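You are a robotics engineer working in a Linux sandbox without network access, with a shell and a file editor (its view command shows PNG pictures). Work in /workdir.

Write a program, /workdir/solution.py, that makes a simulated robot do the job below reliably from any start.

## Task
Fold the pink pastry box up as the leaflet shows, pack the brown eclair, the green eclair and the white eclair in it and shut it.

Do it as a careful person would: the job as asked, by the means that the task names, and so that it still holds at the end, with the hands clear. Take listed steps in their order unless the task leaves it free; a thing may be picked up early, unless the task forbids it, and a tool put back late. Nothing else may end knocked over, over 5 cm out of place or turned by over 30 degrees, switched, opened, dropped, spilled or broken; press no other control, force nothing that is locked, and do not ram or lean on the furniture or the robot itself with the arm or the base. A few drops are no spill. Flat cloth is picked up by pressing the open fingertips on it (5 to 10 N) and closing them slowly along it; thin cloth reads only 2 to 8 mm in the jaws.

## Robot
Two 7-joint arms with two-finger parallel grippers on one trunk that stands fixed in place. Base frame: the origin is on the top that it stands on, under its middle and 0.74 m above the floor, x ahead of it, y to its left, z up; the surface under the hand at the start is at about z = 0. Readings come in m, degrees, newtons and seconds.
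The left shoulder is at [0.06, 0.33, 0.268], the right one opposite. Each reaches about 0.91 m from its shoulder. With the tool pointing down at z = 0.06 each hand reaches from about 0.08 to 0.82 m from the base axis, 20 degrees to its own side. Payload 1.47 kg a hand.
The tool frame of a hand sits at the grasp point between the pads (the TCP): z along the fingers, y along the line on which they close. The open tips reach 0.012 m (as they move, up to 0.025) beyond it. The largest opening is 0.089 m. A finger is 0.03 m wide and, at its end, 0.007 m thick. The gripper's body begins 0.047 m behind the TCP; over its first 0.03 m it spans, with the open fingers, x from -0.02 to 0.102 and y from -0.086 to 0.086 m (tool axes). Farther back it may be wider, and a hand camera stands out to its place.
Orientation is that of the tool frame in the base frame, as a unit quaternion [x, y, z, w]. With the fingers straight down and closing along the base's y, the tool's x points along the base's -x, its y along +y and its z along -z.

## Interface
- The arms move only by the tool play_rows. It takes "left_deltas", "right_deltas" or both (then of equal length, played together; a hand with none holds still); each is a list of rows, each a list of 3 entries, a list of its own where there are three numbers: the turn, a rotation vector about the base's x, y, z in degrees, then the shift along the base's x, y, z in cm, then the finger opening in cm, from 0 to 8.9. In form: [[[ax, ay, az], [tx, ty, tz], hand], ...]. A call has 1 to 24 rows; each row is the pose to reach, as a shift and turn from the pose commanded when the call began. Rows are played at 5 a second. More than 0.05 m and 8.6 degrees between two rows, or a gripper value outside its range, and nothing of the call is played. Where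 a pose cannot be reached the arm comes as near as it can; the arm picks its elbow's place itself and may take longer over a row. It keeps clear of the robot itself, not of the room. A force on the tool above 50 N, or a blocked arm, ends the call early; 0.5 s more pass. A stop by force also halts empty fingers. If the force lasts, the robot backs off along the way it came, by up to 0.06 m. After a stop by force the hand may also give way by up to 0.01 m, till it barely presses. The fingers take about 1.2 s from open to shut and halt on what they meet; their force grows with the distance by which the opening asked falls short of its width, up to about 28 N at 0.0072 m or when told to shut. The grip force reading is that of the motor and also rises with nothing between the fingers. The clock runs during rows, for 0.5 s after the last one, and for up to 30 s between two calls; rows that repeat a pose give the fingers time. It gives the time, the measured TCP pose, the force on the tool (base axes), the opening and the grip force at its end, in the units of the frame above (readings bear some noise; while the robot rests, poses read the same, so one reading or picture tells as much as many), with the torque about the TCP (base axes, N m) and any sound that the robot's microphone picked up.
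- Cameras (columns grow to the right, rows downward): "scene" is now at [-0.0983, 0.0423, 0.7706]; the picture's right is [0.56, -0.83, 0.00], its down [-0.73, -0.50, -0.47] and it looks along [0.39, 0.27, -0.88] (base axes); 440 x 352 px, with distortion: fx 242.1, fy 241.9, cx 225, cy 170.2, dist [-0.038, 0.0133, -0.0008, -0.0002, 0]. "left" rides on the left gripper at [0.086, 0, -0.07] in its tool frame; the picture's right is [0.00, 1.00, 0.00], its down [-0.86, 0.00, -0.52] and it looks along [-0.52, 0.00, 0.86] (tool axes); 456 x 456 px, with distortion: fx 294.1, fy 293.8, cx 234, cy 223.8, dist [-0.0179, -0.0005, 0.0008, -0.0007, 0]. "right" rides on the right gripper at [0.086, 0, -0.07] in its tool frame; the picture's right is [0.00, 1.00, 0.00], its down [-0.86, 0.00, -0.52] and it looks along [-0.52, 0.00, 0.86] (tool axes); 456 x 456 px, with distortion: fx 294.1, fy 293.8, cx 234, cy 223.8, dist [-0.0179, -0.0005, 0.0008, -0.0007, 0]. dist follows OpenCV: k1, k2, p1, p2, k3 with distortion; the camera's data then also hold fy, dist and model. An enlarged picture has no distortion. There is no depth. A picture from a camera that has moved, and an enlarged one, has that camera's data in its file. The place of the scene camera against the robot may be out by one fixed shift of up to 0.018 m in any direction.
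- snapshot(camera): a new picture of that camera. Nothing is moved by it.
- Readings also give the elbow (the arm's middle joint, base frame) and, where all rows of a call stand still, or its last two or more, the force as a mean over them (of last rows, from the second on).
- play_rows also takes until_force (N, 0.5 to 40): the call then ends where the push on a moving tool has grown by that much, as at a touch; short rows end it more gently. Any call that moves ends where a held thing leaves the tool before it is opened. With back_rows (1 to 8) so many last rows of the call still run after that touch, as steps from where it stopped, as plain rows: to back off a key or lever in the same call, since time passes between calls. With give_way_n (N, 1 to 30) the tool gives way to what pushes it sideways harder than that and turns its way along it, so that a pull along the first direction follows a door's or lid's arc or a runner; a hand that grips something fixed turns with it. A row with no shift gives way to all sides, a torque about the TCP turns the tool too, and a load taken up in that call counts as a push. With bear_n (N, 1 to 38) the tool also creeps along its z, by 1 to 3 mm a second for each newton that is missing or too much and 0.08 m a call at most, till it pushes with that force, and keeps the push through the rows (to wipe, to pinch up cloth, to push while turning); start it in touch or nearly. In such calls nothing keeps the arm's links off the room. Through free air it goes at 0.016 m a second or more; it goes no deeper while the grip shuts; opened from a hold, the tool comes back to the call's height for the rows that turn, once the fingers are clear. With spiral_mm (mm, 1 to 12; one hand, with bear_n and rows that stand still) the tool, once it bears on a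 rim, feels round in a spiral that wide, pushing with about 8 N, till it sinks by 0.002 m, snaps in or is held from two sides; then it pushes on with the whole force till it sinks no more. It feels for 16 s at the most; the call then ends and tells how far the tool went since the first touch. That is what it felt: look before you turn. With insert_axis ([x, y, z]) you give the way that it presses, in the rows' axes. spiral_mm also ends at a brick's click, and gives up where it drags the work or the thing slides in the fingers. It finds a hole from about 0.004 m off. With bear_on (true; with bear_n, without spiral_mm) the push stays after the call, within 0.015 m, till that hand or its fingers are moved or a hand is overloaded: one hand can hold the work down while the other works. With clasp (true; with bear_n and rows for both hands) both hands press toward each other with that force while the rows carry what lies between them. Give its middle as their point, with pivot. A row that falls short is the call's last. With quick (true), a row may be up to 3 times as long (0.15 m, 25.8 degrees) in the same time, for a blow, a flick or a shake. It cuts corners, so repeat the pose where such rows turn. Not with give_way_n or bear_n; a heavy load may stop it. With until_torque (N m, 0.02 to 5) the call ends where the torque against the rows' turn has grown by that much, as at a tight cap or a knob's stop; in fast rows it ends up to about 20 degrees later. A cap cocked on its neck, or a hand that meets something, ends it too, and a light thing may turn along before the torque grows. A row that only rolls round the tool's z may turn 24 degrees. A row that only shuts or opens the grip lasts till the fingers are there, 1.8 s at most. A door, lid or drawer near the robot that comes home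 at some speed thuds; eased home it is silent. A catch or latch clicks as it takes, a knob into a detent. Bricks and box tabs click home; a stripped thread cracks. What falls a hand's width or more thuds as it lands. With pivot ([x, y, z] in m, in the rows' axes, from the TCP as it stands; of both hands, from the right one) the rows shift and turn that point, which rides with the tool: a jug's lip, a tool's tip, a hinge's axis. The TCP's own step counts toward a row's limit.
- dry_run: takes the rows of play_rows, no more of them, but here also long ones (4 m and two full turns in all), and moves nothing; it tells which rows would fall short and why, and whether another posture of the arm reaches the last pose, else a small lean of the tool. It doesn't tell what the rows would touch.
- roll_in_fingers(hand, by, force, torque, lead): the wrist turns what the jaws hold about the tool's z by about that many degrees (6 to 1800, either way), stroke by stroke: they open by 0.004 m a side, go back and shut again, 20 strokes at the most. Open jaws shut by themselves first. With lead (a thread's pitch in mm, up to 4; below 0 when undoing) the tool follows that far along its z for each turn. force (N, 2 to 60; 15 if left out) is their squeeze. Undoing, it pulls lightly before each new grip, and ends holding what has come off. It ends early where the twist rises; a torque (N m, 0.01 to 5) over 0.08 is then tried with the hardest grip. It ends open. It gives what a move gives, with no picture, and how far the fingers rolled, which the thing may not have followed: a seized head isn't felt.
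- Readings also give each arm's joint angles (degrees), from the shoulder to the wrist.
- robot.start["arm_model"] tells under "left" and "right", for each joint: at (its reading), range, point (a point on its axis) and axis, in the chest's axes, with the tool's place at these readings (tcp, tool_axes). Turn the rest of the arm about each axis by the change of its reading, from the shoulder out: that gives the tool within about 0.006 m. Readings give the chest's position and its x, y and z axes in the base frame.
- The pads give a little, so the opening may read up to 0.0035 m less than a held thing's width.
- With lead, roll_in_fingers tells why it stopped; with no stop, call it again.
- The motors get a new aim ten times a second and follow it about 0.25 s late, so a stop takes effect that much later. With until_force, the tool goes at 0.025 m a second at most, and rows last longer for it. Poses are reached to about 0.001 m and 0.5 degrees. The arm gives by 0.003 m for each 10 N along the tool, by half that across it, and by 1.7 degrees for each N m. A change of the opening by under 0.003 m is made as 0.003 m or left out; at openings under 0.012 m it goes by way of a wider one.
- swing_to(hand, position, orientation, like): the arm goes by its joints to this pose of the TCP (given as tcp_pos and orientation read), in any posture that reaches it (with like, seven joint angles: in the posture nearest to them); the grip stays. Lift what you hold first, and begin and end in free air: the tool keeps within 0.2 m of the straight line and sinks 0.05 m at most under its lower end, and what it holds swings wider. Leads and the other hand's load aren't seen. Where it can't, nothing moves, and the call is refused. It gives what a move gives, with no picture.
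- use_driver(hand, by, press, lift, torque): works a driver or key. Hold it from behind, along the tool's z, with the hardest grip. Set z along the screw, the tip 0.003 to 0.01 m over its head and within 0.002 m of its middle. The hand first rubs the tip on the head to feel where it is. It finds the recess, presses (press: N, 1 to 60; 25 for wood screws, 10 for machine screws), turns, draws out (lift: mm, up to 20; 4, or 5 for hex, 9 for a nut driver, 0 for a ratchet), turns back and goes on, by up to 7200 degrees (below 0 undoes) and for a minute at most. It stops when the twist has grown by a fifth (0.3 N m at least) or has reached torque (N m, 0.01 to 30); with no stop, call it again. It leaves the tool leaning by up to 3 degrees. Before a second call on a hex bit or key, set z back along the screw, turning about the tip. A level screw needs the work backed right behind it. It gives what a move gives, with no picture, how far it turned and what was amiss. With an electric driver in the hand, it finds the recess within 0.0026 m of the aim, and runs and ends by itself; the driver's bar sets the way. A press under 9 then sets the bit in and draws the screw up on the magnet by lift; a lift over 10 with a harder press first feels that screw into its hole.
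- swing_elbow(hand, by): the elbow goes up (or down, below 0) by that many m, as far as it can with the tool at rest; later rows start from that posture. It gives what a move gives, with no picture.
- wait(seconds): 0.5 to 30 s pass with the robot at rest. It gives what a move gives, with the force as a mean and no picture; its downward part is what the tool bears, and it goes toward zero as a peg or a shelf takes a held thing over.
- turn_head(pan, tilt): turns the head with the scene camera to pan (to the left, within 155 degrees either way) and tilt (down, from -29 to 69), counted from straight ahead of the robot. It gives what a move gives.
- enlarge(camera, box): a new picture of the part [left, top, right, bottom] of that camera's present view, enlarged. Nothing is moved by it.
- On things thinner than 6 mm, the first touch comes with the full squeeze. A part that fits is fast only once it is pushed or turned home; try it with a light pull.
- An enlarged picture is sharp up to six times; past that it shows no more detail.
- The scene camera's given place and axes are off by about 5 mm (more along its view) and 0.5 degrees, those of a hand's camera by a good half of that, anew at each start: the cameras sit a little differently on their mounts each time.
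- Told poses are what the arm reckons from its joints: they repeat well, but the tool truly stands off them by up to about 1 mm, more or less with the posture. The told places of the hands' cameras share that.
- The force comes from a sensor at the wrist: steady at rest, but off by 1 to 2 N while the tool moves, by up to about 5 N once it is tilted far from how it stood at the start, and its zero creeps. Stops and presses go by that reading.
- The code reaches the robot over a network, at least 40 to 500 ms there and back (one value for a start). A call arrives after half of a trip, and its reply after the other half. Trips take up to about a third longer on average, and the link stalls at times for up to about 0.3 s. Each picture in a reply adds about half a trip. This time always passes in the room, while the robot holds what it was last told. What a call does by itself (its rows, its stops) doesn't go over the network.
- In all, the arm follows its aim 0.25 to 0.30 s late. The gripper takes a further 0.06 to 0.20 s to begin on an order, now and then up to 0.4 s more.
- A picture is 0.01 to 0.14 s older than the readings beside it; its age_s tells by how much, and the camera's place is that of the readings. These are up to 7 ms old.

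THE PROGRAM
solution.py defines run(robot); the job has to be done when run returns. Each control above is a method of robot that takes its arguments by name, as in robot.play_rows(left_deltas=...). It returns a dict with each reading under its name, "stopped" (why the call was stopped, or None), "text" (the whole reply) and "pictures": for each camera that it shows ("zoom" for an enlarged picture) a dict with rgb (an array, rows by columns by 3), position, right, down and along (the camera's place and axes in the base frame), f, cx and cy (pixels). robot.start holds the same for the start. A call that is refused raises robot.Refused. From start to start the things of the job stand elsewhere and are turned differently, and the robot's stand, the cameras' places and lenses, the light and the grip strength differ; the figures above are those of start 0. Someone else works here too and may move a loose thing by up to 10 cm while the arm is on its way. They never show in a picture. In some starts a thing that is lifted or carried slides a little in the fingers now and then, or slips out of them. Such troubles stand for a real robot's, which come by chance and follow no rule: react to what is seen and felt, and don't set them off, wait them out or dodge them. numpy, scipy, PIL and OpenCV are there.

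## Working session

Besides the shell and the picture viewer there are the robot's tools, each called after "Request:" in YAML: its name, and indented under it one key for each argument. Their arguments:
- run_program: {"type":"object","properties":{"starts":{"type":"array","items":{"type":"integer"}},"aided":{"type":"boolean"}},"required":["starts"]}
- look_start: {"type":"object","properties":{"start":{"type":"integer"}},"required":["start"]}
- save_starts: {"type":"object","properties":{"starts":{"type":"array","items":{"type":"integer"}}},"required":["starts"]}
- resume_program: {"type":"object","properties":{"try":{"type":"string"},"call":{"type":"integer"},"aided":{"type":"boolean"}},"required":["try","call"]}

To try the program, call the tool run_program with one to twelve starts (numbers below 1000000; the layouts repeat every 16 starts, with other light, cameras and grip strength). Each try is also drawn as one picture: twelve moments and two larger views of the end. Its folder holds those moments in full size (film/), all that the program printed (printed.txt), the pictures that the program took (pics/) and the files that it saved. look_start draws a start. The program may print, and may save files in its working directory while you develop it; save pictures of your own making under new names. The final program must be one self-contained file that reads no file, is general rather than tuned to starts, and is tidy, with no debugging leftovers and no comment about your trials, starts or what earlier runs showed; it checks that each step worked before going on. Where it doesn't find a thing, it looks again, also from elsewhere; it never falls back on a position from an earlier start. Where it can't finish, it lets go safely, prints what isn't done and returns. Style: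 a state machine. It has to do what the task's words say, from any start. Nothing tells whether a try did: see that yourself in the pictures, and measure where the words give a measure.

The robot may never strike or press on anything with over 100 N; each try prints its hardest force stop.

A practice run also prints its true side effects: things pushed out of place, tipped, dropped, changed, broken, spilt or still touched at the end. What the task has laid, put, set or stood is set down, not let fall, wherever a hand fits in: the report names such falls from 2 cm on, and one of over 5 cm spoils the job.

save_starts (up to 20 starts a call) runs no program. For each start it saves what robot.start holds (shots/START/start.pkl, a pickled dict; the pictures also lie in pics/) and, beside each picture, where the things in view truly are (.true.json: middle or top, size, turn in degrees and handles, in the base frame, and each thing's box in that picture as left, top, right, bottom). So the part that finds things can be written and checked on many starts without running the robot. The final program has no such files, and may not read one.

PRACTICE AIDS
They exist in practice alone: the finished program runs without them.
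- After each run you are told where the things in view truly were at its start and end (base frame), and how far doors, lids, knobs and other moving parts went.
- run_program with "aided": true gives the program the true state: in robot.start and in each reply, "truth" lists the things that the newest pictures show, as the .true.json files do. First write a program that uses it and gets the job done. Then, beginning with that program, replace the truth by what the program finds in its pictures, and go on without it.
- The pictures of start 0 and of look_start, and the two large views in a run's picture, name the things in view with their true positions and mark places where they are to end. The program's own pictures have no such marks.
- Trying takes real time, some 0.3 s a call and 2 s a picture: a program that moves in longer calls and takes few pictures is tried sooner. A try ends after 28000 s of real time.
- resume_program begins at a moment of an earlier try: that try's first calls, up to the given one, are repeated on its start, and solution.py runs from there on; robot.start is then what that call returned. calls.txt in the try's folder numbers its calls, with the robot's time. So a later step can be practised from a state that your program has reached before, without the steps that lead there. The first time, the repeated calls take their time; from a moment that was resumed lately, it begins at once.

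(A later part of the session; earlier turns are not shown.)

```bash
cd /workdir && ls -la . src dev && cat build.sh
```

```text
.:
total 84
drwxr-xr-x 10 agent agent 4096 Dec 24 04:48 .
drwxr-xr-x 22 root  root  4096 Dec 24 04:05 ..
drwxr-xr-x  2 agent agent 4096 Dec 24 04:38 __pycache__
-rwxr-xr-x  1 agent agent  169 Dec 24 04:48 build.sh
drwxr-xr-x  2 agent agent 4096 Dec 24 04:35 dev
-rwxr-xr-x  1 agent agent   92 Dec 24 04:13 last.sh
-rw-r--r--  1 agent agent  653 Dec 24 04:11 lay.py
-rwxr-xr-x  1 agent agent  113 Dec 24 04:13 mk.sh
-rw-r--r--  1 agent agent  727 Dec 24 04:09 mont.py
drwxr-xr-x  2 agent agent 4096 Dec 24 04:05 pics
drwxr-xr-x 15 agent agent 4096 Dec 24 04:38 runs
drwxr-xr-x 24 agent agent 4096 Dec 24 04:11 shots
-rw-r--r--  1 agent agent 8750 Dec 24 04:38 solution.py
drwxr-xr-x  2 agent agent 4096 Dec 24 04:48 src
drwxr-xr-x  3 agent agent 4096 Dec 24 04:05 start0
-rw-r--r--  1 agent agent 1159 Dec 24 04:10 topdown.py
-rw-r--r--  1 agent agent 1061 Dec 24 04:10 util.py
drwxr-xr-x  2 agent agent 4096 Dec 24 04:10 view

dev:
total 40
drwxr-xr-x  2 agent agent 4096 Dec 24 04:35 .
drwxr-xr-x 10 agent agent 4096 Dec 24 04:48 ..
-rw-r--r--  1 agent agent 3066 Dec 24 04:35 base0.py
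-rw-r--r--  1 agent agent  785 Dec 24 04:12 e1.py
-rw-r--r--  1 agent agent 1213 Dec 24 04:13 e2.py
-rw-r--r--  1 agent agent 2068 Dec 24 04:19 e3.py
-rw-r--r--  1 agent agent 1272 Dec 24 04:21 e4.py
-rw-r--r--  1 agent agent 1997 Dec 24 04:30 e5.py
-rw-r--r--  1 agent agent 2066 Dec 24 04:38 e6.py
-rw-r--r--  1 agent agent 3618 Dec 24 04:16 kin0.py

src:
total 40
drwxr-xr-x  2 agent agent  4096 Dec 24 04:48 .
drwxr-xr-x 10 agent agent  4096 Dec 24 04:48 ..
-rw-r--r--  1 agent agent  5095 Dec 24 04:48 a_geometry.py
-rw-r--r--  1 agent agent  6402 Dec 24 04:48 b_arm.py
-rw-r--r--  1 agent agent  3679 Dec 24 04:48 c_rig.py
-rw-r--r--  1 agent agent 10193 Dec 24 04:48 d_plan.py
#!/bin/bash
cd /workdir; cat src/*.py > /tmp/lib.py; cp /tmp/lib.py solution.py; for f in "$@"; do cat dev/$f.py >> solution.py; done; python3 -m py_compile solution.py
```

```bash
cd /workdir && cat src/a_geometry.py src/b_arm.py
```

```text
"""Folds the pastry box as its leaflet shows, packs the three eclairs and shuts the lid."""
import itertools

import cv2
import numpy as np
from scipy import ndimage, optimize
from scipy.spatial.transform import Rotation

HANDS = ("left", "right")
OTHER = {"left": "right", "right": "left"}
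X, Y, Z = np.eye(3)


class Trouble(Exception):
    """A step did not go as it should; the state machine decides what follows."""


# ---------------------------------------------------------------- geometry

def unit(v):
    v = np.asarray(v, float)
    return v / np.linalg.norm(v, axis=-1, keepdims=True)


def length(v):
    return np.sqrt(np.einsum("...i,...i", v, v))


def turn(axis, degrees):
    return Rotation.from_rotvec(unit(axis) * np.radians(degrees)).as_matrix()


def heading(degrees):
    return turn(Z, degrees)[:, 0]


def bearing(v):
    return np.degrees(np.arctan2(v[1], v[0]))


def wrap(degrees, period=360):
    return (degrees + period / 2) % period - period / 2


def transposed(m):
    return np.swapaxes(m, -1, -2)


def apply(m, v):
    return (m @ np.asarray(v)[..., None])[..., 0]


def pointing_down(yaw, lean=0.0, toward=0.0):
    """Tool axes with the camera side at `yaw` and the wrist leaning to the bearing `toward`."""
    return turn(heading(toward + 90), lean) @ turn(Z, yaw) @ np.diag([1.0, -1.0, -1.0])


class Place:
    """Where a thing stands on the table: a point and a yaw."""

    def __init__(self, x, y, yaw):
        self.origin = np.array([x, y, 0.0])
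        self.yaw = yaw
        self.axes = turn(Z, yaw)

    def to_base(self, points):
        return np.asarray(points) @ self.axes.T + self.origin

    def to_local(self, points):
        return (np.asarray(points) - self.origin) @ self.axes

    def moved(self, dx, dy, dyaw=0.0):
        return Place(self.origin[0] + dx, self.origin[1] + dy, self.yaw + dyaw)


def block_distance(points, low, high):
    beyond = np.maximum(np.asarray(low) - points, points - np.asarray(high))
    return length(np.maximum(beyond, 0)) + np.minimum(beyond.max(-1), 0)


# ---------------------------------------------------------------- the box
# Box frame: origin under the middle of the floor, x to the right side, y to the lid.

CARD = 0.003


class Panel:
    """A stiff piece of the blank: its outline when flat and the crease that it hangs on."""

    def __init__(self, parent, crease, outward, outline):
        self.parent = parent
        self.pivot = np.array([crease[0] / 1000, crease[1] / 1000, CARD / 2])
        self.outward = np.array([*outward, 0.0])
        self.axis = np.cross(self.outward, Z)
        self.outline = np.array([[x / 1000, y / 1000, CARD / 2] for x, y in outline])
        if np.cross(self.outline, np.roll(self.outline, -1, 0))[:, 2].sum() < 0:
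            self.outline = self.outline[::-1]
        self.low = self.outline.min(0) - Z * CARD / 2
        self.high = self.outline.max(0) + Z * CARD / 2
        self.depth = ((self.outline - self.pivot) @ self.outward).max()


def blank_panels():
    """The cut of the blank, in mm."""
    def mirrored(half):
        return half + [(-x, y) for x, y in reversed(half)]

    panels = {
        "floor": Panel(None, (0, 0), (0, 1), mirrored([(76.5, -69), (76.5, 69)])),
        "front wall": Panel("floor", (0, -69), (0, -1), mirrored([(78, -69), (78, -121)])),
        "wall top": Panel("front wall", (0, -121), (0, -1), mirrored([(74, -121), (74, -128)])),
        "inner wall": Panel("wall top", (0, -128), (0, -1), mirrored(
            [(73.5, -128), (71, -177), (59, -177), (57, -179.5), (26, -179.5), (24, -177)])),
        "back wall": Panel("floor", (0, 69), (0, 1), mirrored([(76.5, 69), (76.5, 120)])),
        "lid": Panel("back wall", (0, 120), (0, 1), mirrored([(72, 120), (72, 247.5)])),
        "lid flap": Panel("lid", (0, 247.5), (0, 1), mirrored([(66.5, 247.5), (56, 290)])),
    }
    for word, s in (("left", -1), ("right", 1)):
        side = word + " side"
        panels[side] = Panel("floor", (76.5 * s, 0), (s, 0), [
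            (x * s, y) for x, y in [(76.5, -66), (127.5, -66), (127.5, 66), (76.5, 66)]])
        for end, e in (("front", -1), ("back", 1)):
            panels[f"{word} {end} ear"] = Panel(side, (76.5 * s, 66 * e), (0, e), [
                (x * s, y * e) for x, y in
                [(79.5, 66), (125.5, 66), (125.5, 105), (115.5, 125), (79.5, 125)]])
        panels[word + " lid wing"] = Panel("lid", (72 * s, 184), (s, 0), [
            (x * s, y) for x, y in [(72, 126), (80.5, 127.5), (89, 133), (98, 142.5), (106.5, 156),
                                    (114.5, 173), (114.5, 224), (72, 241.5)]])
    return panels


PANELS = blank_panels()


def panel_frames(angles):
    """For each panel the turn and shift that take its flat points to the folded box frame."""
    frames = {None: (np.eye(3), np.zeros(3))}
    for name, panel in PANELS.items():
        axes, shift = frames[panel.parent]
        fold = turn(panel.axis, angles.get(name, 0.0))
        frames[name] = (axes @ fold, shift + axes @ (panel.pivot - fold @ panel.pivot))
    del frames[None]
    return frames


# ---------------------------------------------------------------- the arms

SHOULDER = {"left": np.array([0.06, 0.33, 0.268]), "right": np.array([0.06, -0.33, 0.268])}
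JOINT_SIGN = {"left": np.array([-1.0, 1, -1, 1, -1, 1, -1]), "right": np.ones(7)}
JOINT_LOW = np.array([-175.0, -116, -175, -3, -175, -95, -175])
JOINT_HIGH = np.array([175.0, 118, 175, 181, 175, 178, 175])
UPPER_ARM = np.array([0.0525, 0, 0.293])
FOREARM = np.array([-0.0775, 0, 0.3425])
WRIST_TO_TCP = np.array([-0.076, 0, 0.2468])
FINGER_HALF_WIDTH = 0.015
FINGER_THICKNESS = 0.0055

# Link number, two end points, radius (mm) and sphere count of the left arm's hull.
ARM_HULL = [
    (0, (0, 0, -245), (0, 0, -120), 52, 4), (1, (0, 5, -75), (0, 25, 0), 52, 3),
    (1, (0, -30, 0), (0, -30, 0), 52, 1), (2, (0, -83, 0), (0, -83, 100), 49, 3),
    (2, (0, -40, 105), (0, 0, 110), 48, 2), (2, (0, 0, 160), (0, 0, 210), 49, 2),
    (3, (25, -10, 250), (52, -20, 293), 49, 2), (3, (52, 28, 293), (52, 28, 293), 46, 1),
    (4, (0, 72, 0), (-77, 72, 80), 44, 3), (4, (-77, 35, 90), (-77, 35, 90), 44, 1),
    (4, (-77, 0, 95), (-77, 0, 220), 44, 4), (5, (0, 45, -85), (0, 55, 0), 39, 3),
    (6, (0, -10, 0), (0, 20, 0), 44, 2), (6, (-38, -3, 0), (-38, -3, 0), 44, 1),
    (6, (-76, 0, -15), (-76, 0, 97), 43, 4),
]
ARM_LINK = np.array([link for link, _, _, _, n in ARM_HULL for _ in range(n)])
ARM_CENTRE = np.vstack([np.linspace(a, b, n) for _, a, b, _, n in ARM_HULL]) / 1000
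HAND_RADIUS = [37, 37, 40, 40, 24, 14, 29, 17, 17, 15, 15, 15, 15]
RADIUS = np.array([r for _, _, _, r, n in ARM_HULL for _ in range(n)] + HAND_RADIUS) / 1000
LINK = np.concatenate([ARM_LINK, np.full(len(HAND_RADIUS), 7)])
MOVING = slice(4, None)
PALM = slice(len(ARM_LINK), -4)
FINGERS = slice(-4, None)


def tip_reach(gap):
    """How far the fingertips stand beyond the TCP; the linkage swings them on an arc."""
    return np.sqrt(0.055 ** 2 - (gap / 2 - 0.009) ** 2) - 0.0299


def hand_centres(gap):
    tip, half = tip_reach(gap), gap / 2
    body = [(0, 0.018, -0.08), (0, -0.018, -0.08), (0, 0.01, -0.115), (0, -0.01, -0.115),
            (0.093, 0, -0.082), (0.06, 0, -0.103), (-0.042, 0, -0.1)]
    jaw = [(0.036 + 0.78 * half, tip - 0.073), (half + 0.005, tip - 0.036), (half + 0.003, tip - 0.012)]
    return np.array(body + [(0, s * y, z) for y, z in jaw for s in (1, -1)])


def about(axis, radians):
    """Stacks of turns about a coordinate axis (1 for y, 2 for z)."""
    i, j = (axis + 1) % 3, (axis + 2) % 3
    m = np.zeros(np.shape(radians) + (3, 3))
    m[..., axis, axis] = 1
    m[..., i, i] = m[..., j, j] = np.cos(radians)
    m[..., j, i] = np.sin(radians)
    m[..., i, j] = -m[..., j, i]
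    return m


class Postures:
    """Forward kinematics of one arm for a stack of joint readings."""

    def __init__(self, hand, joints):
        self.hand = hand
        angles = np.radians(np.atleast_2d(joints)) * JOINT_SIGN[hand] + np.pi * np.eye(7)[6]
        axes = [np.tile(np.eye(3), (len(angles), 1, 1))]
        for i in range(7):
            axes.append(axes[-1] @ about(1 if i % 2 else 2, angles[:, i]))
        shoulder = np.tile(SHOULDER[hand], (len(angles), 1))
        self.elbow = shoulder + axes[3] @ UPPER_ARM
        wrist = self.elbow + axes[4] @ FOREARM
        self.tcp = wrist + axes[6] @ WRIST_TO_TCP
        self.tool = axes[7]
        self.axes = np.stack(axes, 1)
        self.origins = np.stack([shoulder] * 4 + [self.elbow, wrist, wrist, self.tcp], 1)

    def jacobian(self):
        spin = np.stack([self.axes[:, i + 1, :, 1 if i % 2 else 2] for i in range(7)], 1)
        spin = spin * JOINT_SIGN[self.hand][:, None]
        return transposed(np.concatenate([np.cross(spin, self.tcp[:, None] - self.origins[:, 1:]), spin], 2))

    def spheres(self, gap):
        mirror = [1, 1 if self.hand == "left" else -1, 1]
        local = np.vstack([ARM_CENTRE * mirror, hand_centres(gap)])
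        parts = [local[LINK == i] @ transposed(self.axes[:, i]) + self.origins[:, i, None] for i in range(8)]
        return np.concatenate(parts, 1)


def joint_margin(joints):
    return np.minimum(joints - JOINT_LOW, JOINT_HIGH - joints).min(-1)


def solve_postures(hand, points, tools, step=8):
    """All postures, by steps of the last joint, for a stack of poses; also the pose of each."""
    t7 = np.radians(np.arange(-164.0, 165, step))
    wrist_axes = np.reshape(tools, (-1, 1, 3, 3)) @ about(2, -t7 - np.pi)
    span = np.reshape(points, (-1, 1, 3)) - wrist_axes @ WRIST_TO_TCP - SHOULDER[hand]
    a, b = length(UPPER_ARM), length(FOREARM)
    bend = np.arctan2(UPPER_ARM[0], UPPER_ARM[2]) - np.arctan2(FOREARM[0], FOREARM[2])
    found = []
    with np.errstate(invalid="ignore"):
        t4 = np.arccos((length(span) ** 2 - a * a - b * b) / (2 * a * b)) + bend
        u = about(1, -t4) @ UPPER_ARM + FOREARM
        v = apply(transposed(wrist_axes), span)
        roll = np.arcsin(-v[..., 1] / u[..., 0])
        for t5, s in itertools.product((roll, np.pi - roll), (1, -1)):
            t6 = np.arctan2(u[..., 0] * np.cos(t5), u[..., 2]) - np.arctan2(v[..., 0], v[..., 2])
            m = wrist_axes @ about(1, -t6) @ about(2, -t5) @ about(1, -t4)
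            found.append(np.stack([np.arctan2(s * m[..., 1, 2], s * m[..., 0, 2]), s * np.arccos(m[..., 2, 2]),
                                   np.arctan2(s * m[..., 2, 1], -s * m[..., 2, 0]), t4, t5, t6, t7 + 0 * t4], -1))
        joints = wrap(np.degrees(np.concatenate(found, 1)) * JOINT_SIGN[hand])
        good = joint_margin(joints) > 8
    return joints[good], np.nonzero(good)[0]


def follow(hand, joints, points, tools):
    """The postures that the controller takes for nearby poses: the least joint motion."""
    for _ in range(3):
        arm = Postures(hand, joints)
        twist = np.cross(transposed(arm.tool), transposed(tools)).sum(-2) / 2
        miss = np.concatenate([points - arm.tcp, twist], 1)
        jac = arm.jacobian()
        pull = np.linalg.solve(jac @ transposed(jac) + 1e-5 * np.eye(6), miss[..., None])
        joints = joints + np.degrees(transposed(jac) @ pull)[..., 0]
    return joints, length(miss) < 0.002


def hull_gap(a, radius_a, b, radius_b):
    """The least distance between two (stacks of) sets of spheres."""
    squared = length(a)[..., :, None] ** 2 + length(b)[..., None, :] ** 2 - 2 * a @ transposed(b)
    return (np.sqrt(np.maximum(squared, 0)) - radius_a[:, None] - radius_b).min((-1, -2))
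```

```bash
cd /workdir && cat src/c_rig.py src/d_plan.py
```

```text
class Rig:
    """The robot's calls in terms of absolute poses; keeps the newest readings."""

    def __init__(self, robot):
        self.robot = robot
        self.reading = robot.start
        self.aim = {hand: self.pose(hand) for hand in HANDS}
        self.gap = {hand: float(np.clip(self.opening(hand), 0, 0.089)) for hand in HANDS}
        self.heard = ""

    def pose(self, hand):
        return (np.array(self.reading[hand + "_tcp_pos"]),
                Rotation.from_quat(self.reading[hand + "_orientation"]).as_matrix())

    def joints(self, hand):
        return np.array(self.reading[hand + "_joint angles"], float)

    def force(self, hand):
        return np.array(self.reading.get(hand + "_mean force", self.reading[hand + "_force"]))

    def opening(self, hand):
        return self.reading[hand + "_finger_gap"]

    def spheres(self, hand):
        return Postures(hand, self.joints(hand)).spheres(self.gap[hand])[0]

    def call(self, name, **arguments):
        try:
            self.reading = getattr(self.robot, name)(**arguments)
        except self.robot.Refused as refusal:
            raise Trouble(f"{name} was refused: {refusal}")
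        self.heard += self.reading["text"]
        stopped = self.reading["stopped"]
        if stopped:
            self.aim = {hand: self.pose(hand) for hand in HANDS}
            if "as much as was asked" not in stopped:
                raise Trouble(stopped)
        return bool(stopped)

    def play(self, hand, poses, gap=None, **options):
        """Plays poses as rows; tells whether a touch ended them."""
        gaps = np.broadcast_to(self.gap[hand] if gap is None else gap, len(poses))
        for first in range(0, len(poses), 24):
            part = list(zip(poses, gaps))[first:first + 24]
            point, tool = self.aim[hand]
            rows = [[Rotation.from_matrix(t @ tool.T).as_rotvec(degrees=True).tolist(),
                     ((p - point) * 100).tolist(), float(g * 100)] for (p, t), g in part]
            self.gap[hand] = float(part[-1][1])
            if self.call("play_rows", **{hand + "_deltas": rows}, **options):
                return True
            self.aim[hand] = part[-1][0]
            if hand + " hand out of reach" in self.reading["text"]:
                self.aim[hand] = self.pose(hand)
                raise Trouble(f"the {hand} hand fell short")
        return False

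    def through(self, hand, points, tool=None, gap=None, step=0.02, rows=1, **options):
        """Goes along straight lines through the points, `step` m a row at most."""
        point, old = self.aim[hand]
        tool = old if tool is None else tool
        poses = []
        for goal in np.reshape(points, (-1, 3)):
            twist = Rotation.from_matrix(tool @ old.T).as_rotvec()
            n = int(max(rows, np.ceil(length(goal - point) / step), np.ceil(np.degrees(length(twist)) / 7)))
            poses += [(point + (goal - point) * k / n, Rotation.from_rotvec(twist * k / n).as_matrix() @ old)
                      for k in range(1, n + 1)]
            point, old = goal, tool
        return self.play(hand, poses, gap, **options)

    def shift(self, hand, by, **options):
        return self.through(hand, self.aim[hand][0] + by, **options)

    def grip(self, hand, gap):
        if abs(gap - self.gap[hand]) > 1e-4:
            self.shift(hand, 0 * Z, gap=gap)

    def swing(self, hand, joints):
        arm = Postures(hand, joints)
        self.call("swing_to", hand=hand, position=arm.tcp[0].tolist(), like=[float(q) for q in joints],
                  orientation=Rotation.from_matrix(arm.tool[0]).as_quat().tolist())
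        self.aim[hand] = (arm.tcp[0], arm.tool[0])


# ---------------------------------------------------------------- planning

LEAFLET = np.array([0.21, 0.0965, 0.265])    # half width, half depth, height
TRAY = np.array([0.105, 0.07, 0.032])
POST = np.array([[0, 0, 0.02], [0.02, 0, 0.07], [-0.06, 0, 0.05]]
                + [[-0.03 - 0.07 * t, 0, 0.11 + 0.66 * t] for t in np.linspace(0, 1, 17)] + [[-0.12, 0, 0.8]])
POST_RADIUS = np.array([0.062, 0.055, 0.06] + [0.038] * 17 + [0.1])


class World:
    """What is known of the things on the table."""

    def __init__(self):
        self.box = self.leaflet = self.tray = self.table = None
        self.angles = dict.fromkeys(PANELS, 0.0)

    def leaflet_distance(self, points):
        local = self.leaflet.to_local(points)
        face = (local + Y * LEAFLET[1]) @ unit([0, -LEAFLET[2], 2 * LEAFLET[1]])
        return np.maximum(block_distance(local, -LEAFLET, LEAFLET), face - 0.004)

    def tray_distance(self, points):
        return block_distance(self.tray.to_local(points), -TRAY, TRAY)

    def wall_distance(self, points):
        return 0.62 - np.abs(points[..., 1])

    def room_gap(self, spheres):
        """Clearance of an arm from itself and from all but the box and the other arm."""
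        centres = spheres[:, MOVING]
        near = np.minimum(self.leaflet_distance(centres), self.tray_distance(centres))
        near = np.minimum(near, self.wall_distance(centres))
        return np.min([
            (near - RADIUS[MOVING]).min(1),
            (spheres[:, 4:-4, 2] - RADIUS[4:-4]).min(1),
            hull_gap(centres, RADIUS[MOVING], POST, POST_RADIUS),
            hull_gap(spheres[:, LINK <= 2], RADIUS[LINK <= 2], spheres[:, LINK >= 5], RADIUS[LINK >= 5]),
            hull_gap(spheres[:, (LINK == 3) | (LINK == 4)], RADIUS[(LINK == 3) | (LINK == 4)],
                     spheres[:, LINK == 7], RADIUS[LINK == 7])], 0)


def card_gap(box, frames, spheres, part):
    """Clearance of a part of the hand from the panels of the box."""
    local = box.to_local(spheres[:, part])
    return np.min([(block_distance((local - shift) @ axes, PANELS[name].low, PANELS[name].high)
                    - RADIUS[part]).min(1) for name, (axes, shift) in frames.items()], 0)


class Way:
    """One way for a hand to do its share of a step: TCP points in the box frame, from free air."""

    def __init__(self, points, tool, gap, cost=0.0, **details):
        self.points = np.array(points)
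        self.tools = np.broadcast_to(tool, (len(points), 3, 3))
        self.tool = self.tools[0]
        self.gap = gap
        self.cost = cost
        self.__dict__.update(details)


class Choice:
    """A way together with the hand and the postures that carry it out."""

    def __init__(self, hand, way, joints, cost):
        self.hand, self.way, self.joints, self.cost = hand, way, joints, cost
        self.spheres = Postures(hand, joints).spheres(way.gap)


def tightness(gap, wanted=0.03):
    return 3 * np.maximum(1 - gap / wanted, 0) ** 2


def choices(world, box, angles, hand, now, ways, most=40):
    """The best postures in which one arm can go the ways, with the box at the given place."""
    points = box.to_base([way.points for way in ways])
    tools = box.axes @ np.array([way.tools for way in ways])
    frames = panel_frames(angles)
    joints, which = solve_postures(hand, points[:, 0], tools[:, 0])
    cost = np.array([way.cost for way in ways])[which] + length((joints - now) * [1, 1, 1, 1, 1, 1, 0.6]) / 250
    track, worst = joints[:, None], np.zeros(len(joints))
    for k in range(points.shape[1]):
        good = np.ones(len(joints), bool)
        if k and len(joints):
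            joints, good = follow(hand, joints, points[which, k], tools[which, k])
            track = np.concatenate([track, joints[:, None]], 1)
        if not len(joints):
            return []
        arm = Postures(hand, joints)
        spheres = arm.spheres(ways[0].gap)
        gap = world.room_gap(spheres)
        jac = arm.jacobian() * np.array([1, 1, 1, 0.25, 0.25, 0.25])[:, None]
        agility = np.sqrt(np.abs(np.linalg.eigvalsh(jac @ transposed(jac))[:, 0]))
        good &= (gap > 0.008) & (joint_margin(joints) > 8) & (agility > 0.025)
        good &= card_gap(box, frames, spheres, PALM) > 0.001
        worst = np.maximum(worst, tightness(gap) + tightness(joint_margin(joints), 25) + tightness(agility, 0.07)
                           + 2 * np.maximum(0.5 - arm.elbow[:, 2], 0))
        joints, which, cost, track, worst = (a[good] for a in (joints, which, cost, track, worst))
    kept = []
    for i in np.argsort(cost + worst):
        if all(which[i] != which[j] or np.abs(track[i, 0] - track[j, 0]).max() > 40 for j in kept):
            kept.append(i)
            if len(kept) == most:
                break
    return [Choice(hand, ways[which[i]], track[i], cost[i] + worst[i]) for i in kept]


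def best_team(workers, holders):
    """The cheapest pair of choices that keep clear of each other, and its cost."""
    best = (np.inf, None)
    if holders:
        held = np.array([holder.spheres[:, MOVING] for holder in holders])
        costs = np.array([holder.cost for holder in holders])
        for worker in workers:
            if worker.cost + costs[0] > best[0]:
                break
            work, r = worker.spheres[:, MOVING], RADIUS[MOVING]
            gap = np.min([hull_gap(held[:, -1], r, spheres, r) for spheres in work]
                         + [hull_gap(held[:, 0], r, work[k], r) for k in (0, -1)], 0)
            total = np.where(gap > 0.008, worker.cost + costs + tightness(gap), np.inf)
            if total.min() < best[0]:
                best = (total.min(), [worker, holders[total.argmin()]])
    return best


class Route:
    """Finds a way by the joints for one arm while the other stands still."""

    def __init__(self, world, hand, gap, other_spheres, start, goal):
        self.world, self.hand, self.gap, self.other = world, hand, gap, other_spheres
        self.frames = panel_frames(world.angles)
        self.ends = np.array([start, goal])
        self.end_gaps = self.clearance(self.ends)

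    def clearance(self, joints):
        spheres = Postures(self.hand, joints).spheres(self.gap)
        return np.min([self.world.room_gap(spheres),
                       hull_gap(spheres[:, MOVING], RADIUS[MOVING], self.other, RADIUS),
                       card_gap(self.world.box, self.frames, spheres, LINK >= 6),
                       spheres[:, FINGERS, 2].min(1) - 0.02], 0)

    def free_part(self, a, b):
        """The postures from a toward b up to the first tight one, and whether that is all."""
        joints = np.linspace(a, b, int(np.abs(b - a).max() / 2.5) + 2)
        away = np.abs(joints[:, None] - self.ends).max(-1)
        wanted = np.minimum((self.end_gaps - 0.003 + away * 0.0003).min(1), 0.025)
        tight = np.nonzero(self.clearance(joints) < wanted)[0]
        return (joints[:tight[0]], False) if len(tight) else (joints, True)

    def find(self, rounds=300):
        start, goal = self.ends
        if self.free_part(start, goal)[1]:
            return [start, goal]
        random = np.random.default_rng(0)
        trees = [[[start]], [[goal]]]
        for n in range(rounds):
            target = start + (goal - start) * random.uniform(0, 1, 7) + random.normal(0, 15 + n / 6, 7)
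            target = np.clip(target - random.uniform(0, 30) * np.eye(7)[3], JOINT_LOW + 8, JOINT_HIGH - 8)
            halves = {}
            for side in (n % 2, 1 - n % 2):
                branch = min(trees[side], key=lambda path: length(path[-1] - target))
                part, whole = self.free_part(branch[-1], target)
                if len(part) < 4 and not whole:
                    break
                target = part[-1 if whole else -2]
                halves[side] = branch + [target]
                trees[side].append(halves[side])
            if len(halves) == 2 and whole:
                return self.shortened(halves[0] + halves[1][-2::-1], random)
        return None

    def shortened(self, path, random):
        for _ in range(40):
            if len(path) == 2:
                break
            i = random.integers(1, len(path) - 1)
            nearer = path[i] + ((path[i - 1] + path[i + 1]) / 2 - path[i]) * random.uniform(0, 1, 7) ** 2
            if self.free_part(path[i - 1], path[i + 1])[1]:
                del path[i]
            elif self.free_part(path[i - 1], nearer)[1] and self.free_part(nearer, path[i + 1])[1]:
                path[i] = nearer
        return path


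def rest_postures(hand, now):
    """Postures that take an arm up and out of the other's way, the nearest first."""
    found = [np.array([swivel, lean, 0, bend, 0, 180 - lean - bend, np.clip(now[6], -150, 150)])
             for swivel in (0, -20, 20) for lean, bend in ((-25, 120), (-10, 100))]
    return sorted(found, key=lambda joints: length(joints - now))


def travel(rig, world, goals):
    """Brings one or both arms to the given postures, one after the other."""
    def routes(legs):
        at, found = {hand: rig.joints(hand) for hand in HANDS}, []
        for hand, goal in legs:
            other = Postures(OTHER[hand], at[OTHER[hand]]).spheres(rig.gap[OTHER[hand]])[0]
            found.append(Route(world, hand, rig.gap[hand], other, at[hand], goal))
            at[hand] = goal
        if min(route.end_gaps[1] for route in found) < 0.003:
            return None
        paths = list(itertools.takewhile(bool, (route.find() for route in found)))
        return paths if len(paths) == len(legs) else None

    orders = [list(order) for order in itertools.permutations(goals.items())]
    orders += [[(OTHER[order[0][0]], rest)] + order for order in orders
               for rest in rest_postures(OTHER[order[0][0]], rig.joints(OTHER[order[0][0]]))]
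    for legs in orders:
        paths = routes(legs)
        if paths:
            for (hand, _), path in zip(legs, paths):
                for a, b in zip(path, path[1:]):
                    for joints in np.linspace(a, b, int(np.abs((b - a) * [1, 1, 1, 1, 1, 1, 0.5]).max() / 50) + 2)[1:]:
                        rig.swing(hand, joints)
            return
    raise Trouble("no free way for the arms")
```

```bash
cd /workdir && cat dev/base0.py dev/kin0.py dev/e6.py; cat util.py lay.py last.sh; ls runs; cat shots/1/*.true.json | head -c 3000; ls shots/1 shots/1/pics
```

```text
import json, numpy as np
from scipy.spatial.transform import Rotation as Rot
LOG=open('log.txt','w')
def log(*a):
    print(*a,file=LOG); LOG.flush()
np.set_printoptions(precision=4,suppress=True,linewidth=200)
def unit(v):
    v=np.asarray(v,float); return v/np.linalg.norm(v)
def frame(z,x):
    z=unit(z); x=np.asarray(x,float); x=unit(x-z*(x@z)); return np.column_stack([x,np.cross(z,x),z])
def rot(axis,deg): return Rot.from_rotvec(unit(axis)*np.radians(deg)).as_matrix()
class Rig:
    def __init__(s,robot):
        s.robot=robot; s.r=robot.start; s.cmd={}; s.gap={}
        for h in('left','right'):
            s.sync(h); s.gap[h]=min(.089,max(0,s.r[h+'_finger_gap']))
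            if s.gap[h]<.002: s.gap[h]=0
    def pose(s,h): return np.array(s.r[h+'_tcp_pos']),Rot.from_quat(s.r[h+'_orientation']).as_matrix()
    def sync(s,h): s.cmd[h]=s.pose(h)
    def force(s,h): return np.array(s.r[h+'_force'])
    def rows(s,h,path):
        p0,R0=s.cmd[h]
        return [[np.degrees(Rot.from_matrix(R@R0.T).as_rotvec()).tolist(),((p-p0)*100).tolist(),float(g*100)] for p,R,g in path]
    def line(s,h,p=None,R=None,g=None,step=.04,astep=8,n=1,start=None):
        p0,R0=start or s.cmd[h]
        p=p0 if p is None else np.asarray(p,float); R=R0 if R is None else R; g=s.gap[h] if g is None else g
        rv=Rot.from_matrix(R@R0.T).as_rotvec()
        n=int(max(n,np.ceil(np.linalg.norm(p-p0)/step),np.ceil(np.degrees(np.linalg.norm(rv))/astep)))
        return [(p0+(p-p0)*k/n,Rot.from_rotvec(rv*k/n).as_matrix()@R0,g) for k in range(1,n+1)]
    def play(s,paths,**kw):
        n=max(len(p) for p in paths.values())
        paths={h:p+[p[-1]]*(n-len(p)) for h,p in paths.items()}
        for i in range(0,n,24):
            s.r=s.robot.play_rows(**{h+'_deltas':s.rows(h,p[i:i+24]) for h,p in paths.items()},**kw)
            for h,p in paths.items():
                e=p[i:i+24][-1]; s.gap[h]=e[2]
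                if s.r['stopped'] or kw.get('bear_n'): s.sync(h)
                elif any('out of reach' in k and k.startswith(h) for k in s.r): s.sync(h)
                else: s.cmd[h]=e[:2]
            for k,v in s.r.items():
                if k not in s.robot.start and not any(w in k for w in('joints allow','still pressing','mean force','stopped in row')): log('  NOTE',k,':',v)
            if s.r['stopped']:
                'as much as was asked' in s.r['stopped'] or log('STOP',s.r['stopped']); return False
        return True
    def move(s,h,p=None,R=None,g=None,step=.04,astep=8,n=1,**kw):
        return s.play({h:s.line(h,p,R,g,step,astep,n)},**kw)
    def swing(s,h,p,R,like=None):
        kw={} if like is None else {'like':list(map(float,like))}
        s.r=s.robot.swing_to(hand=h,position=list(map(float,p)),orientation=Rot.from_matrix(R).as_quat().tolist(),**kw)
        s.sync(h)
    def state(s,h,tag=''):
        p,R=s.pose(h)
        log(tag,h,'t',s.r['time_s'],'p',p,'err',(p-s.cmd[h][0])*1e3,'aerr',np.degrees(Rot.from_matrix(R@s.cmd[h][1].T).as_rotvec()).round(2),'F',s.force(h),'gap',s.r[h+'_finger_gap'],'q',s.r[h+'_joint angles'])
def Rz(t):
    t=np.asarray(t,float);c,s,o=np.cos(t),np.sin(t),np.zeros_like(t)
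    return np.stack([c,-s,o,s,c,o,o,o,o+1],-1).reshape(t.shape+(3,3))
def Ry(t):
    t=np.asarray(t,float);c,s,o=np.cos(t),np.sin(t),np.zeros_like(t)
    return np.stack([c,o,s,o,o+1,o,-s,o,c],-1).reshape(t.shape+(3,3))
SH={'left':np.array([.06,.33,.268]),'right':np.array([.06,-.33,.268])}
SG={'left':np.array([-1,1,-1,1,-1,1,-1.]),'right':np.ones(7)}
UA=np.array([.0525,0,.293]);FA=np.array([-.0775,0,.3425]);HA=np.array([-.076,0,.2468])
LIM=np.array([[-175,175],[-116,118],[-175,175],[-3,181],[-175,175],[-95,178],[-175,175.]])
def T(M): return np.swapaxes(M,-1,-2)
def mv(M,v): return (M@np.asarray(v)[...,None])[...,0]
def fk(h,q):
    t=np.radians(q)*SG[h]
    R3=Rz(t[...,0])@Ry(t[...,1])@Rz(t[...,2]);R4=R3@Ry(t[...,3]);R6=R4@Rz(t[...,4])@Ry(t[...,5])
    E=SH[h]+R3@UA;W=E+R4@FA
    return W+R6@HA,R6@Rz(t[...,6]+np.pi),E,W
def ik(h,p,R):
    t7=np.radians(np.arange(-174,175,2.))
    R6=R@Rz(-t7-np.pi);D=p-R6@HA-SH[h];la,lb=np.linalg.norm(UA),np.linalg.norm(FA)
    out=[]
    with np.errstate(invalid='ignore'):
        t4=np.arccos(((D**2).sum(1)-la*la-lb*lb)/(2*la*lb))+np.arctan2(UA[0],UA[2])-np.arctan2(FA[0],FA[2])
        u=Ry(-t4)@UA+FA;v=mv(T(R6),D);a=np.arcsin(-v[:,1]/u[:,0])
        for t5 in(a,np.pi-a):
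            t6=np.arctan2(u[:,0]*np.cos(t5),u[:,2])-np.arctan2(v[:,0],v[:,2])
            R3=R6@Ry(-t6)@Rz(-t5)@Ry(-t4)
            for s in(1,-1):
                out.append(np.stack([np.arctan2(s*R3[:,1,2],s*R3[:,0,2]),s*np.arccos(R3[:,2,2]),np.arctan2(s*R3[:,2,1],-s*R3[:,2,0]),t4,t5,t6,t7],1))
        q=(np.degrees(np.vstack(out))*SG[h]+178)%360-178
        return q[((q>LIM[:,0])&(q<LIM[:,1])).all(1)]
def posture(h,p,R):
    q=ik(h,np.asarray(p),R)
    m=np.minimum(q-LIM[:,0],LIM[:,1]-q)
    sc=fk(h,q)[2][:,2]-0.0001*(np.clip(45-m,0,None)**2).sum(1)
    return q[sc.argmax()]
def tipz(g): return -0.0299+np.sqrt(.055**2-(g/2-.009)**2)
def truth(g,cam='scene',tag='',box=None):
    r=g.robot.snapshot(camera=cam) if box is None else g.robot.enlarge(camera=cam,box=box)
    out={}
    for t in r['truth']:
        n=t['name']
        if n=='pink pastry box': out['box']=(t['centre'],t['yaw'],t['tilt'])
        elif n.startswith('pink') and 'now' in t: out[''.join(w[0] for w in n.split()[3:])]=t['now']
    log(tag,out); return out
def zoom_at(g,cam,P,half=40,tag=''):
    p=g.robot.start['pictures'][cam] if cam=='scene' else None
    if cam=='scene':
        p=g.scene if hasattr(g,'scene') else p
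        d=np.asarray(P)-p['position'];z=d@p['along'];u=p['cx']+p['f']*(d@p['right'])/z;v=p['cy']+p['f']*(d@p['down'])/z;W,H=440,352
    else:
        t,R=g.pose(cam);d=R.T@(np.asarray(P)-t)-[.086,0,-.07];z=d@[-.516,0,.857];u=234+294*d[1]/z;v=224+294*(d@[-.857,0,-.516])/z;W,H=456,456
    u=np.clip(u,half,W-half);v=np.clip(v,half,H-half)
    return truth(g,cam,tag,[int(u-half),int(v-half),int(u+half),int(v+half)])
class Box:
    def __init__(s,c,yaw): s.c=np.array([c[0],c[1],0.]); s.R=rot([0,0,1],yaw); s.yaw=yaw
    def P(s,x,y,z): return s.c+s.R@np.array([x,y,z])
    def D(s,x,y,z): return s.R@np.array([x,y,z],float)
def tr(g,keys,tag='',**kw):
    r=g.robot.snapshot(camera=kw.get('cam','scene')) if 'box' not in kw else g.robot.enlarge(camera='scene',box=kw['box'])
    out={}
    for t in r['truth']:
        n=t['name']
        if n=='pink pastry box': out['box']=(t['centre'],t['yaw'],t['tilt'])
        elif n.startswith('pink') and 'now' in t and abs(t['now'])>.4: out[''.join(w[0] for w in n.split()[3:])]=t['now']
    log(tag,out,'FL',g.force('left'),'FR',g.force('right')); return out
import pickle
def goq(g,h,q):
    q=np.array(q,float);q0=np.array(g.r[h+'_joint angles']);n=int(abs(q-q0).max()/50)+1
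    for k in range(1,n+1):
        w=q0+(q-q0)*k/n;p,R,_,_=fk(h,w)
        try: g.swing(h,p,R,w)
        except g.robot.Refused as e: log(e)
    log('like',np.round(q),'err',(g.r[h+'_joint angles']-q).round(),g.r['time_s'])
def run(robot):
    g=Rig(robot); shots=[]
    def snap(c):
        r=robot.snapshot(camera=c); shots.append((r['pictures'][c],g.r['left_joint angles'],g.r['right_joint angles']))
    def look(h,eye,at):
        al=unit(np.array(at)-eye);Q=[]
        for a in range(0,360,20):
            R=frame(al,[0,0,1])@rot([0,0,1],a)@rot([0,1,0],31); Q.append(ik(h,eye-R@[.086,0,-.07],R))
        Q=np.vstack(Q);Q=Q[abs(Q[:,1])<70]
        if len(Q): goq(g,h,Q[np.linalg.norm(Q-g.r[h+'_joint angles'],axis=1).argmin()]); snap(h)
    goq(g,'right',[0,-15,0,119,0,76,91])
    goq(g,'left',[0,0,0,90,0,90,90])
    look('right',np.array([.30,-.25,.42]),[.28,.33,.4])
    goq(g,'left',[40,-30,0,90,0,90,90])
    look('right',np.array([.55,-.1,.42]),[.06,.33,.4])
    robot.turn_head(pan=45,tilt=45);snap('scene')
    goq(g,'left',[-90,0,0,90,0,90,90])
    look('right',np.array([.12,-.12,.45]),[.06,.33,.4])
    look('right',np.array([.5,0,.35]),[-.1,0,.35])
    goq(g,'left',[0,0,0,90,0,90,90])
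    goq(g,'right',[0,0,0,90,0,90,-90])
    look('left',np.array([.2,.45,.4]),[0,0,.4])
    rng=np.random.default_rng(0);data=[]
    for h in('left','right'):
      for k in range(8):
        q=np.array([0,10,0,110,0,50,0])+rng.uniform(-1,1,7)*[20,25,30,25,60,40,150]
        try: goq(g,h,q)
        except robot.Refused as e: log(e);continue
        for j in range(4):
            q0=g.r[h+'_joint angles'];p,R=g.cmd[h]
            p1=p+rng.uniform(-.06,.06,3);p1[2]=max(p1[2],.12)
            path=g.line(h,p1,rot(rng.normal(size=3),20)@R,n=[3,24,8,8][j]) if j<3 else g.line(h,n=12)
            g.play({h:path});data.append((h,q0,path,g.r[h+'_joint angles']))
      goq(g,h,[0,0,0,90,0,90,0])
    pickle.dump((shots,data),open('d.pkl','wb'))
import json,glob,numpy as np,cv2
def load(f):
    p=json.load(open(f[:-4]+'.json'))
    p={k:(np.array(v) if isinstance(v,list) else v) for k,v in p.items()}
    p['rgb']=cv2.imread(f)[:,:,::-1].copy()
    return p
def project(p,P):
    d=P-p['position']
    z=d@p['along']; x=d@p['right']/z; y=d@p['down']/z
    if 'dist' in p:
        k1,k2,p1,p2,k3=p['dist']; r2=x*x+y*y; s=1+k1*r2+k2*r2*r2+k3*r2**3
        x,y=x*s+2*p1*x*y+p2*(r2+2*x*x), y*s+p1*(r2+2*y*y)+2*p2*x*y
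    return np.stack([p['f']*x+p['cx'],p.get('fy',p['f'])*y+p['cy']],-1),z
def rectify(pics,o,ex,ey,xs,ys):
    X,Y=np.meshgrid(xs,ys)
    P=o+X[...,None]*ex+Y[...,None]*ey
    acc=np.zeros(X.shape+(3,));W=np.zeros(X.shape)
    for p in pics:
        uv,z=project(p,P); uv=uv.astype(np.float32)
        h,w=p['rgb'].shape[:2]
        wt=np.clip(np.minimum(np.minimum(uv[...,0],w-1-uv[...,0]),np.minimum(uv[...,1],h-1-uv[...,1])),0,50)*(z>0)
        acc+=cv2.remap(p['rgb'],uv[...,0],uv[...,1],cv2.INTER_CUBIC)*wt[...,None];W+=wt
    return (acc/np.maximum(W,1e-9)[...,None]).astype(np.uint8)
import json,glob,os,sys,pickle
def things(s):
    seen={}
    for f in glob.glob(f'shots/{s}/pics/*.true.json'):
        for t in json.load(open(f))['things']:
            t.pop('box',None)
            seen[json.dumps(t)]=t
    return list(seen.values())
if __name__=='__main__':
  for s in sorted(map(int,os.listdir('shots')),key=lambda s:(s%16,s)):
    d=pickle.load(open(f'shots/{s}/start.pkl','rb'))
    print(s%16,s,*[(t['name'][-4:],t['centre'][:2],t['yaw']) for t in sorted(things(s),key=lambda t:t['name'],reverse=True) if t['name'] in ('pink pastry box','leaflet','eclair tray')],[t['size'] for t in things(s) if t['name']=='pink pastry box'])
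#!/bin/bash
cd /workdir; d=$(ls -d runs/* | tail -1); echo $d; cut -c1-${1:-300} $d/log.txt
002_start0
003_start0
003_start1
005_start5
006_start1
007_start1
008_start1
009_start1
010_start1
011_start1
012_start5
013_start5
014_start5
shots/1:
pics
start.pkl

shots/1/pics:
000_left.json
000_left.png
000_left.true.json
000_right.json
000_right.png
000_right.true.json
000_scene.json
000_scene.png
000_scene.true.jsoncat: 'shots/1/*.true.json': No such file or directory
```

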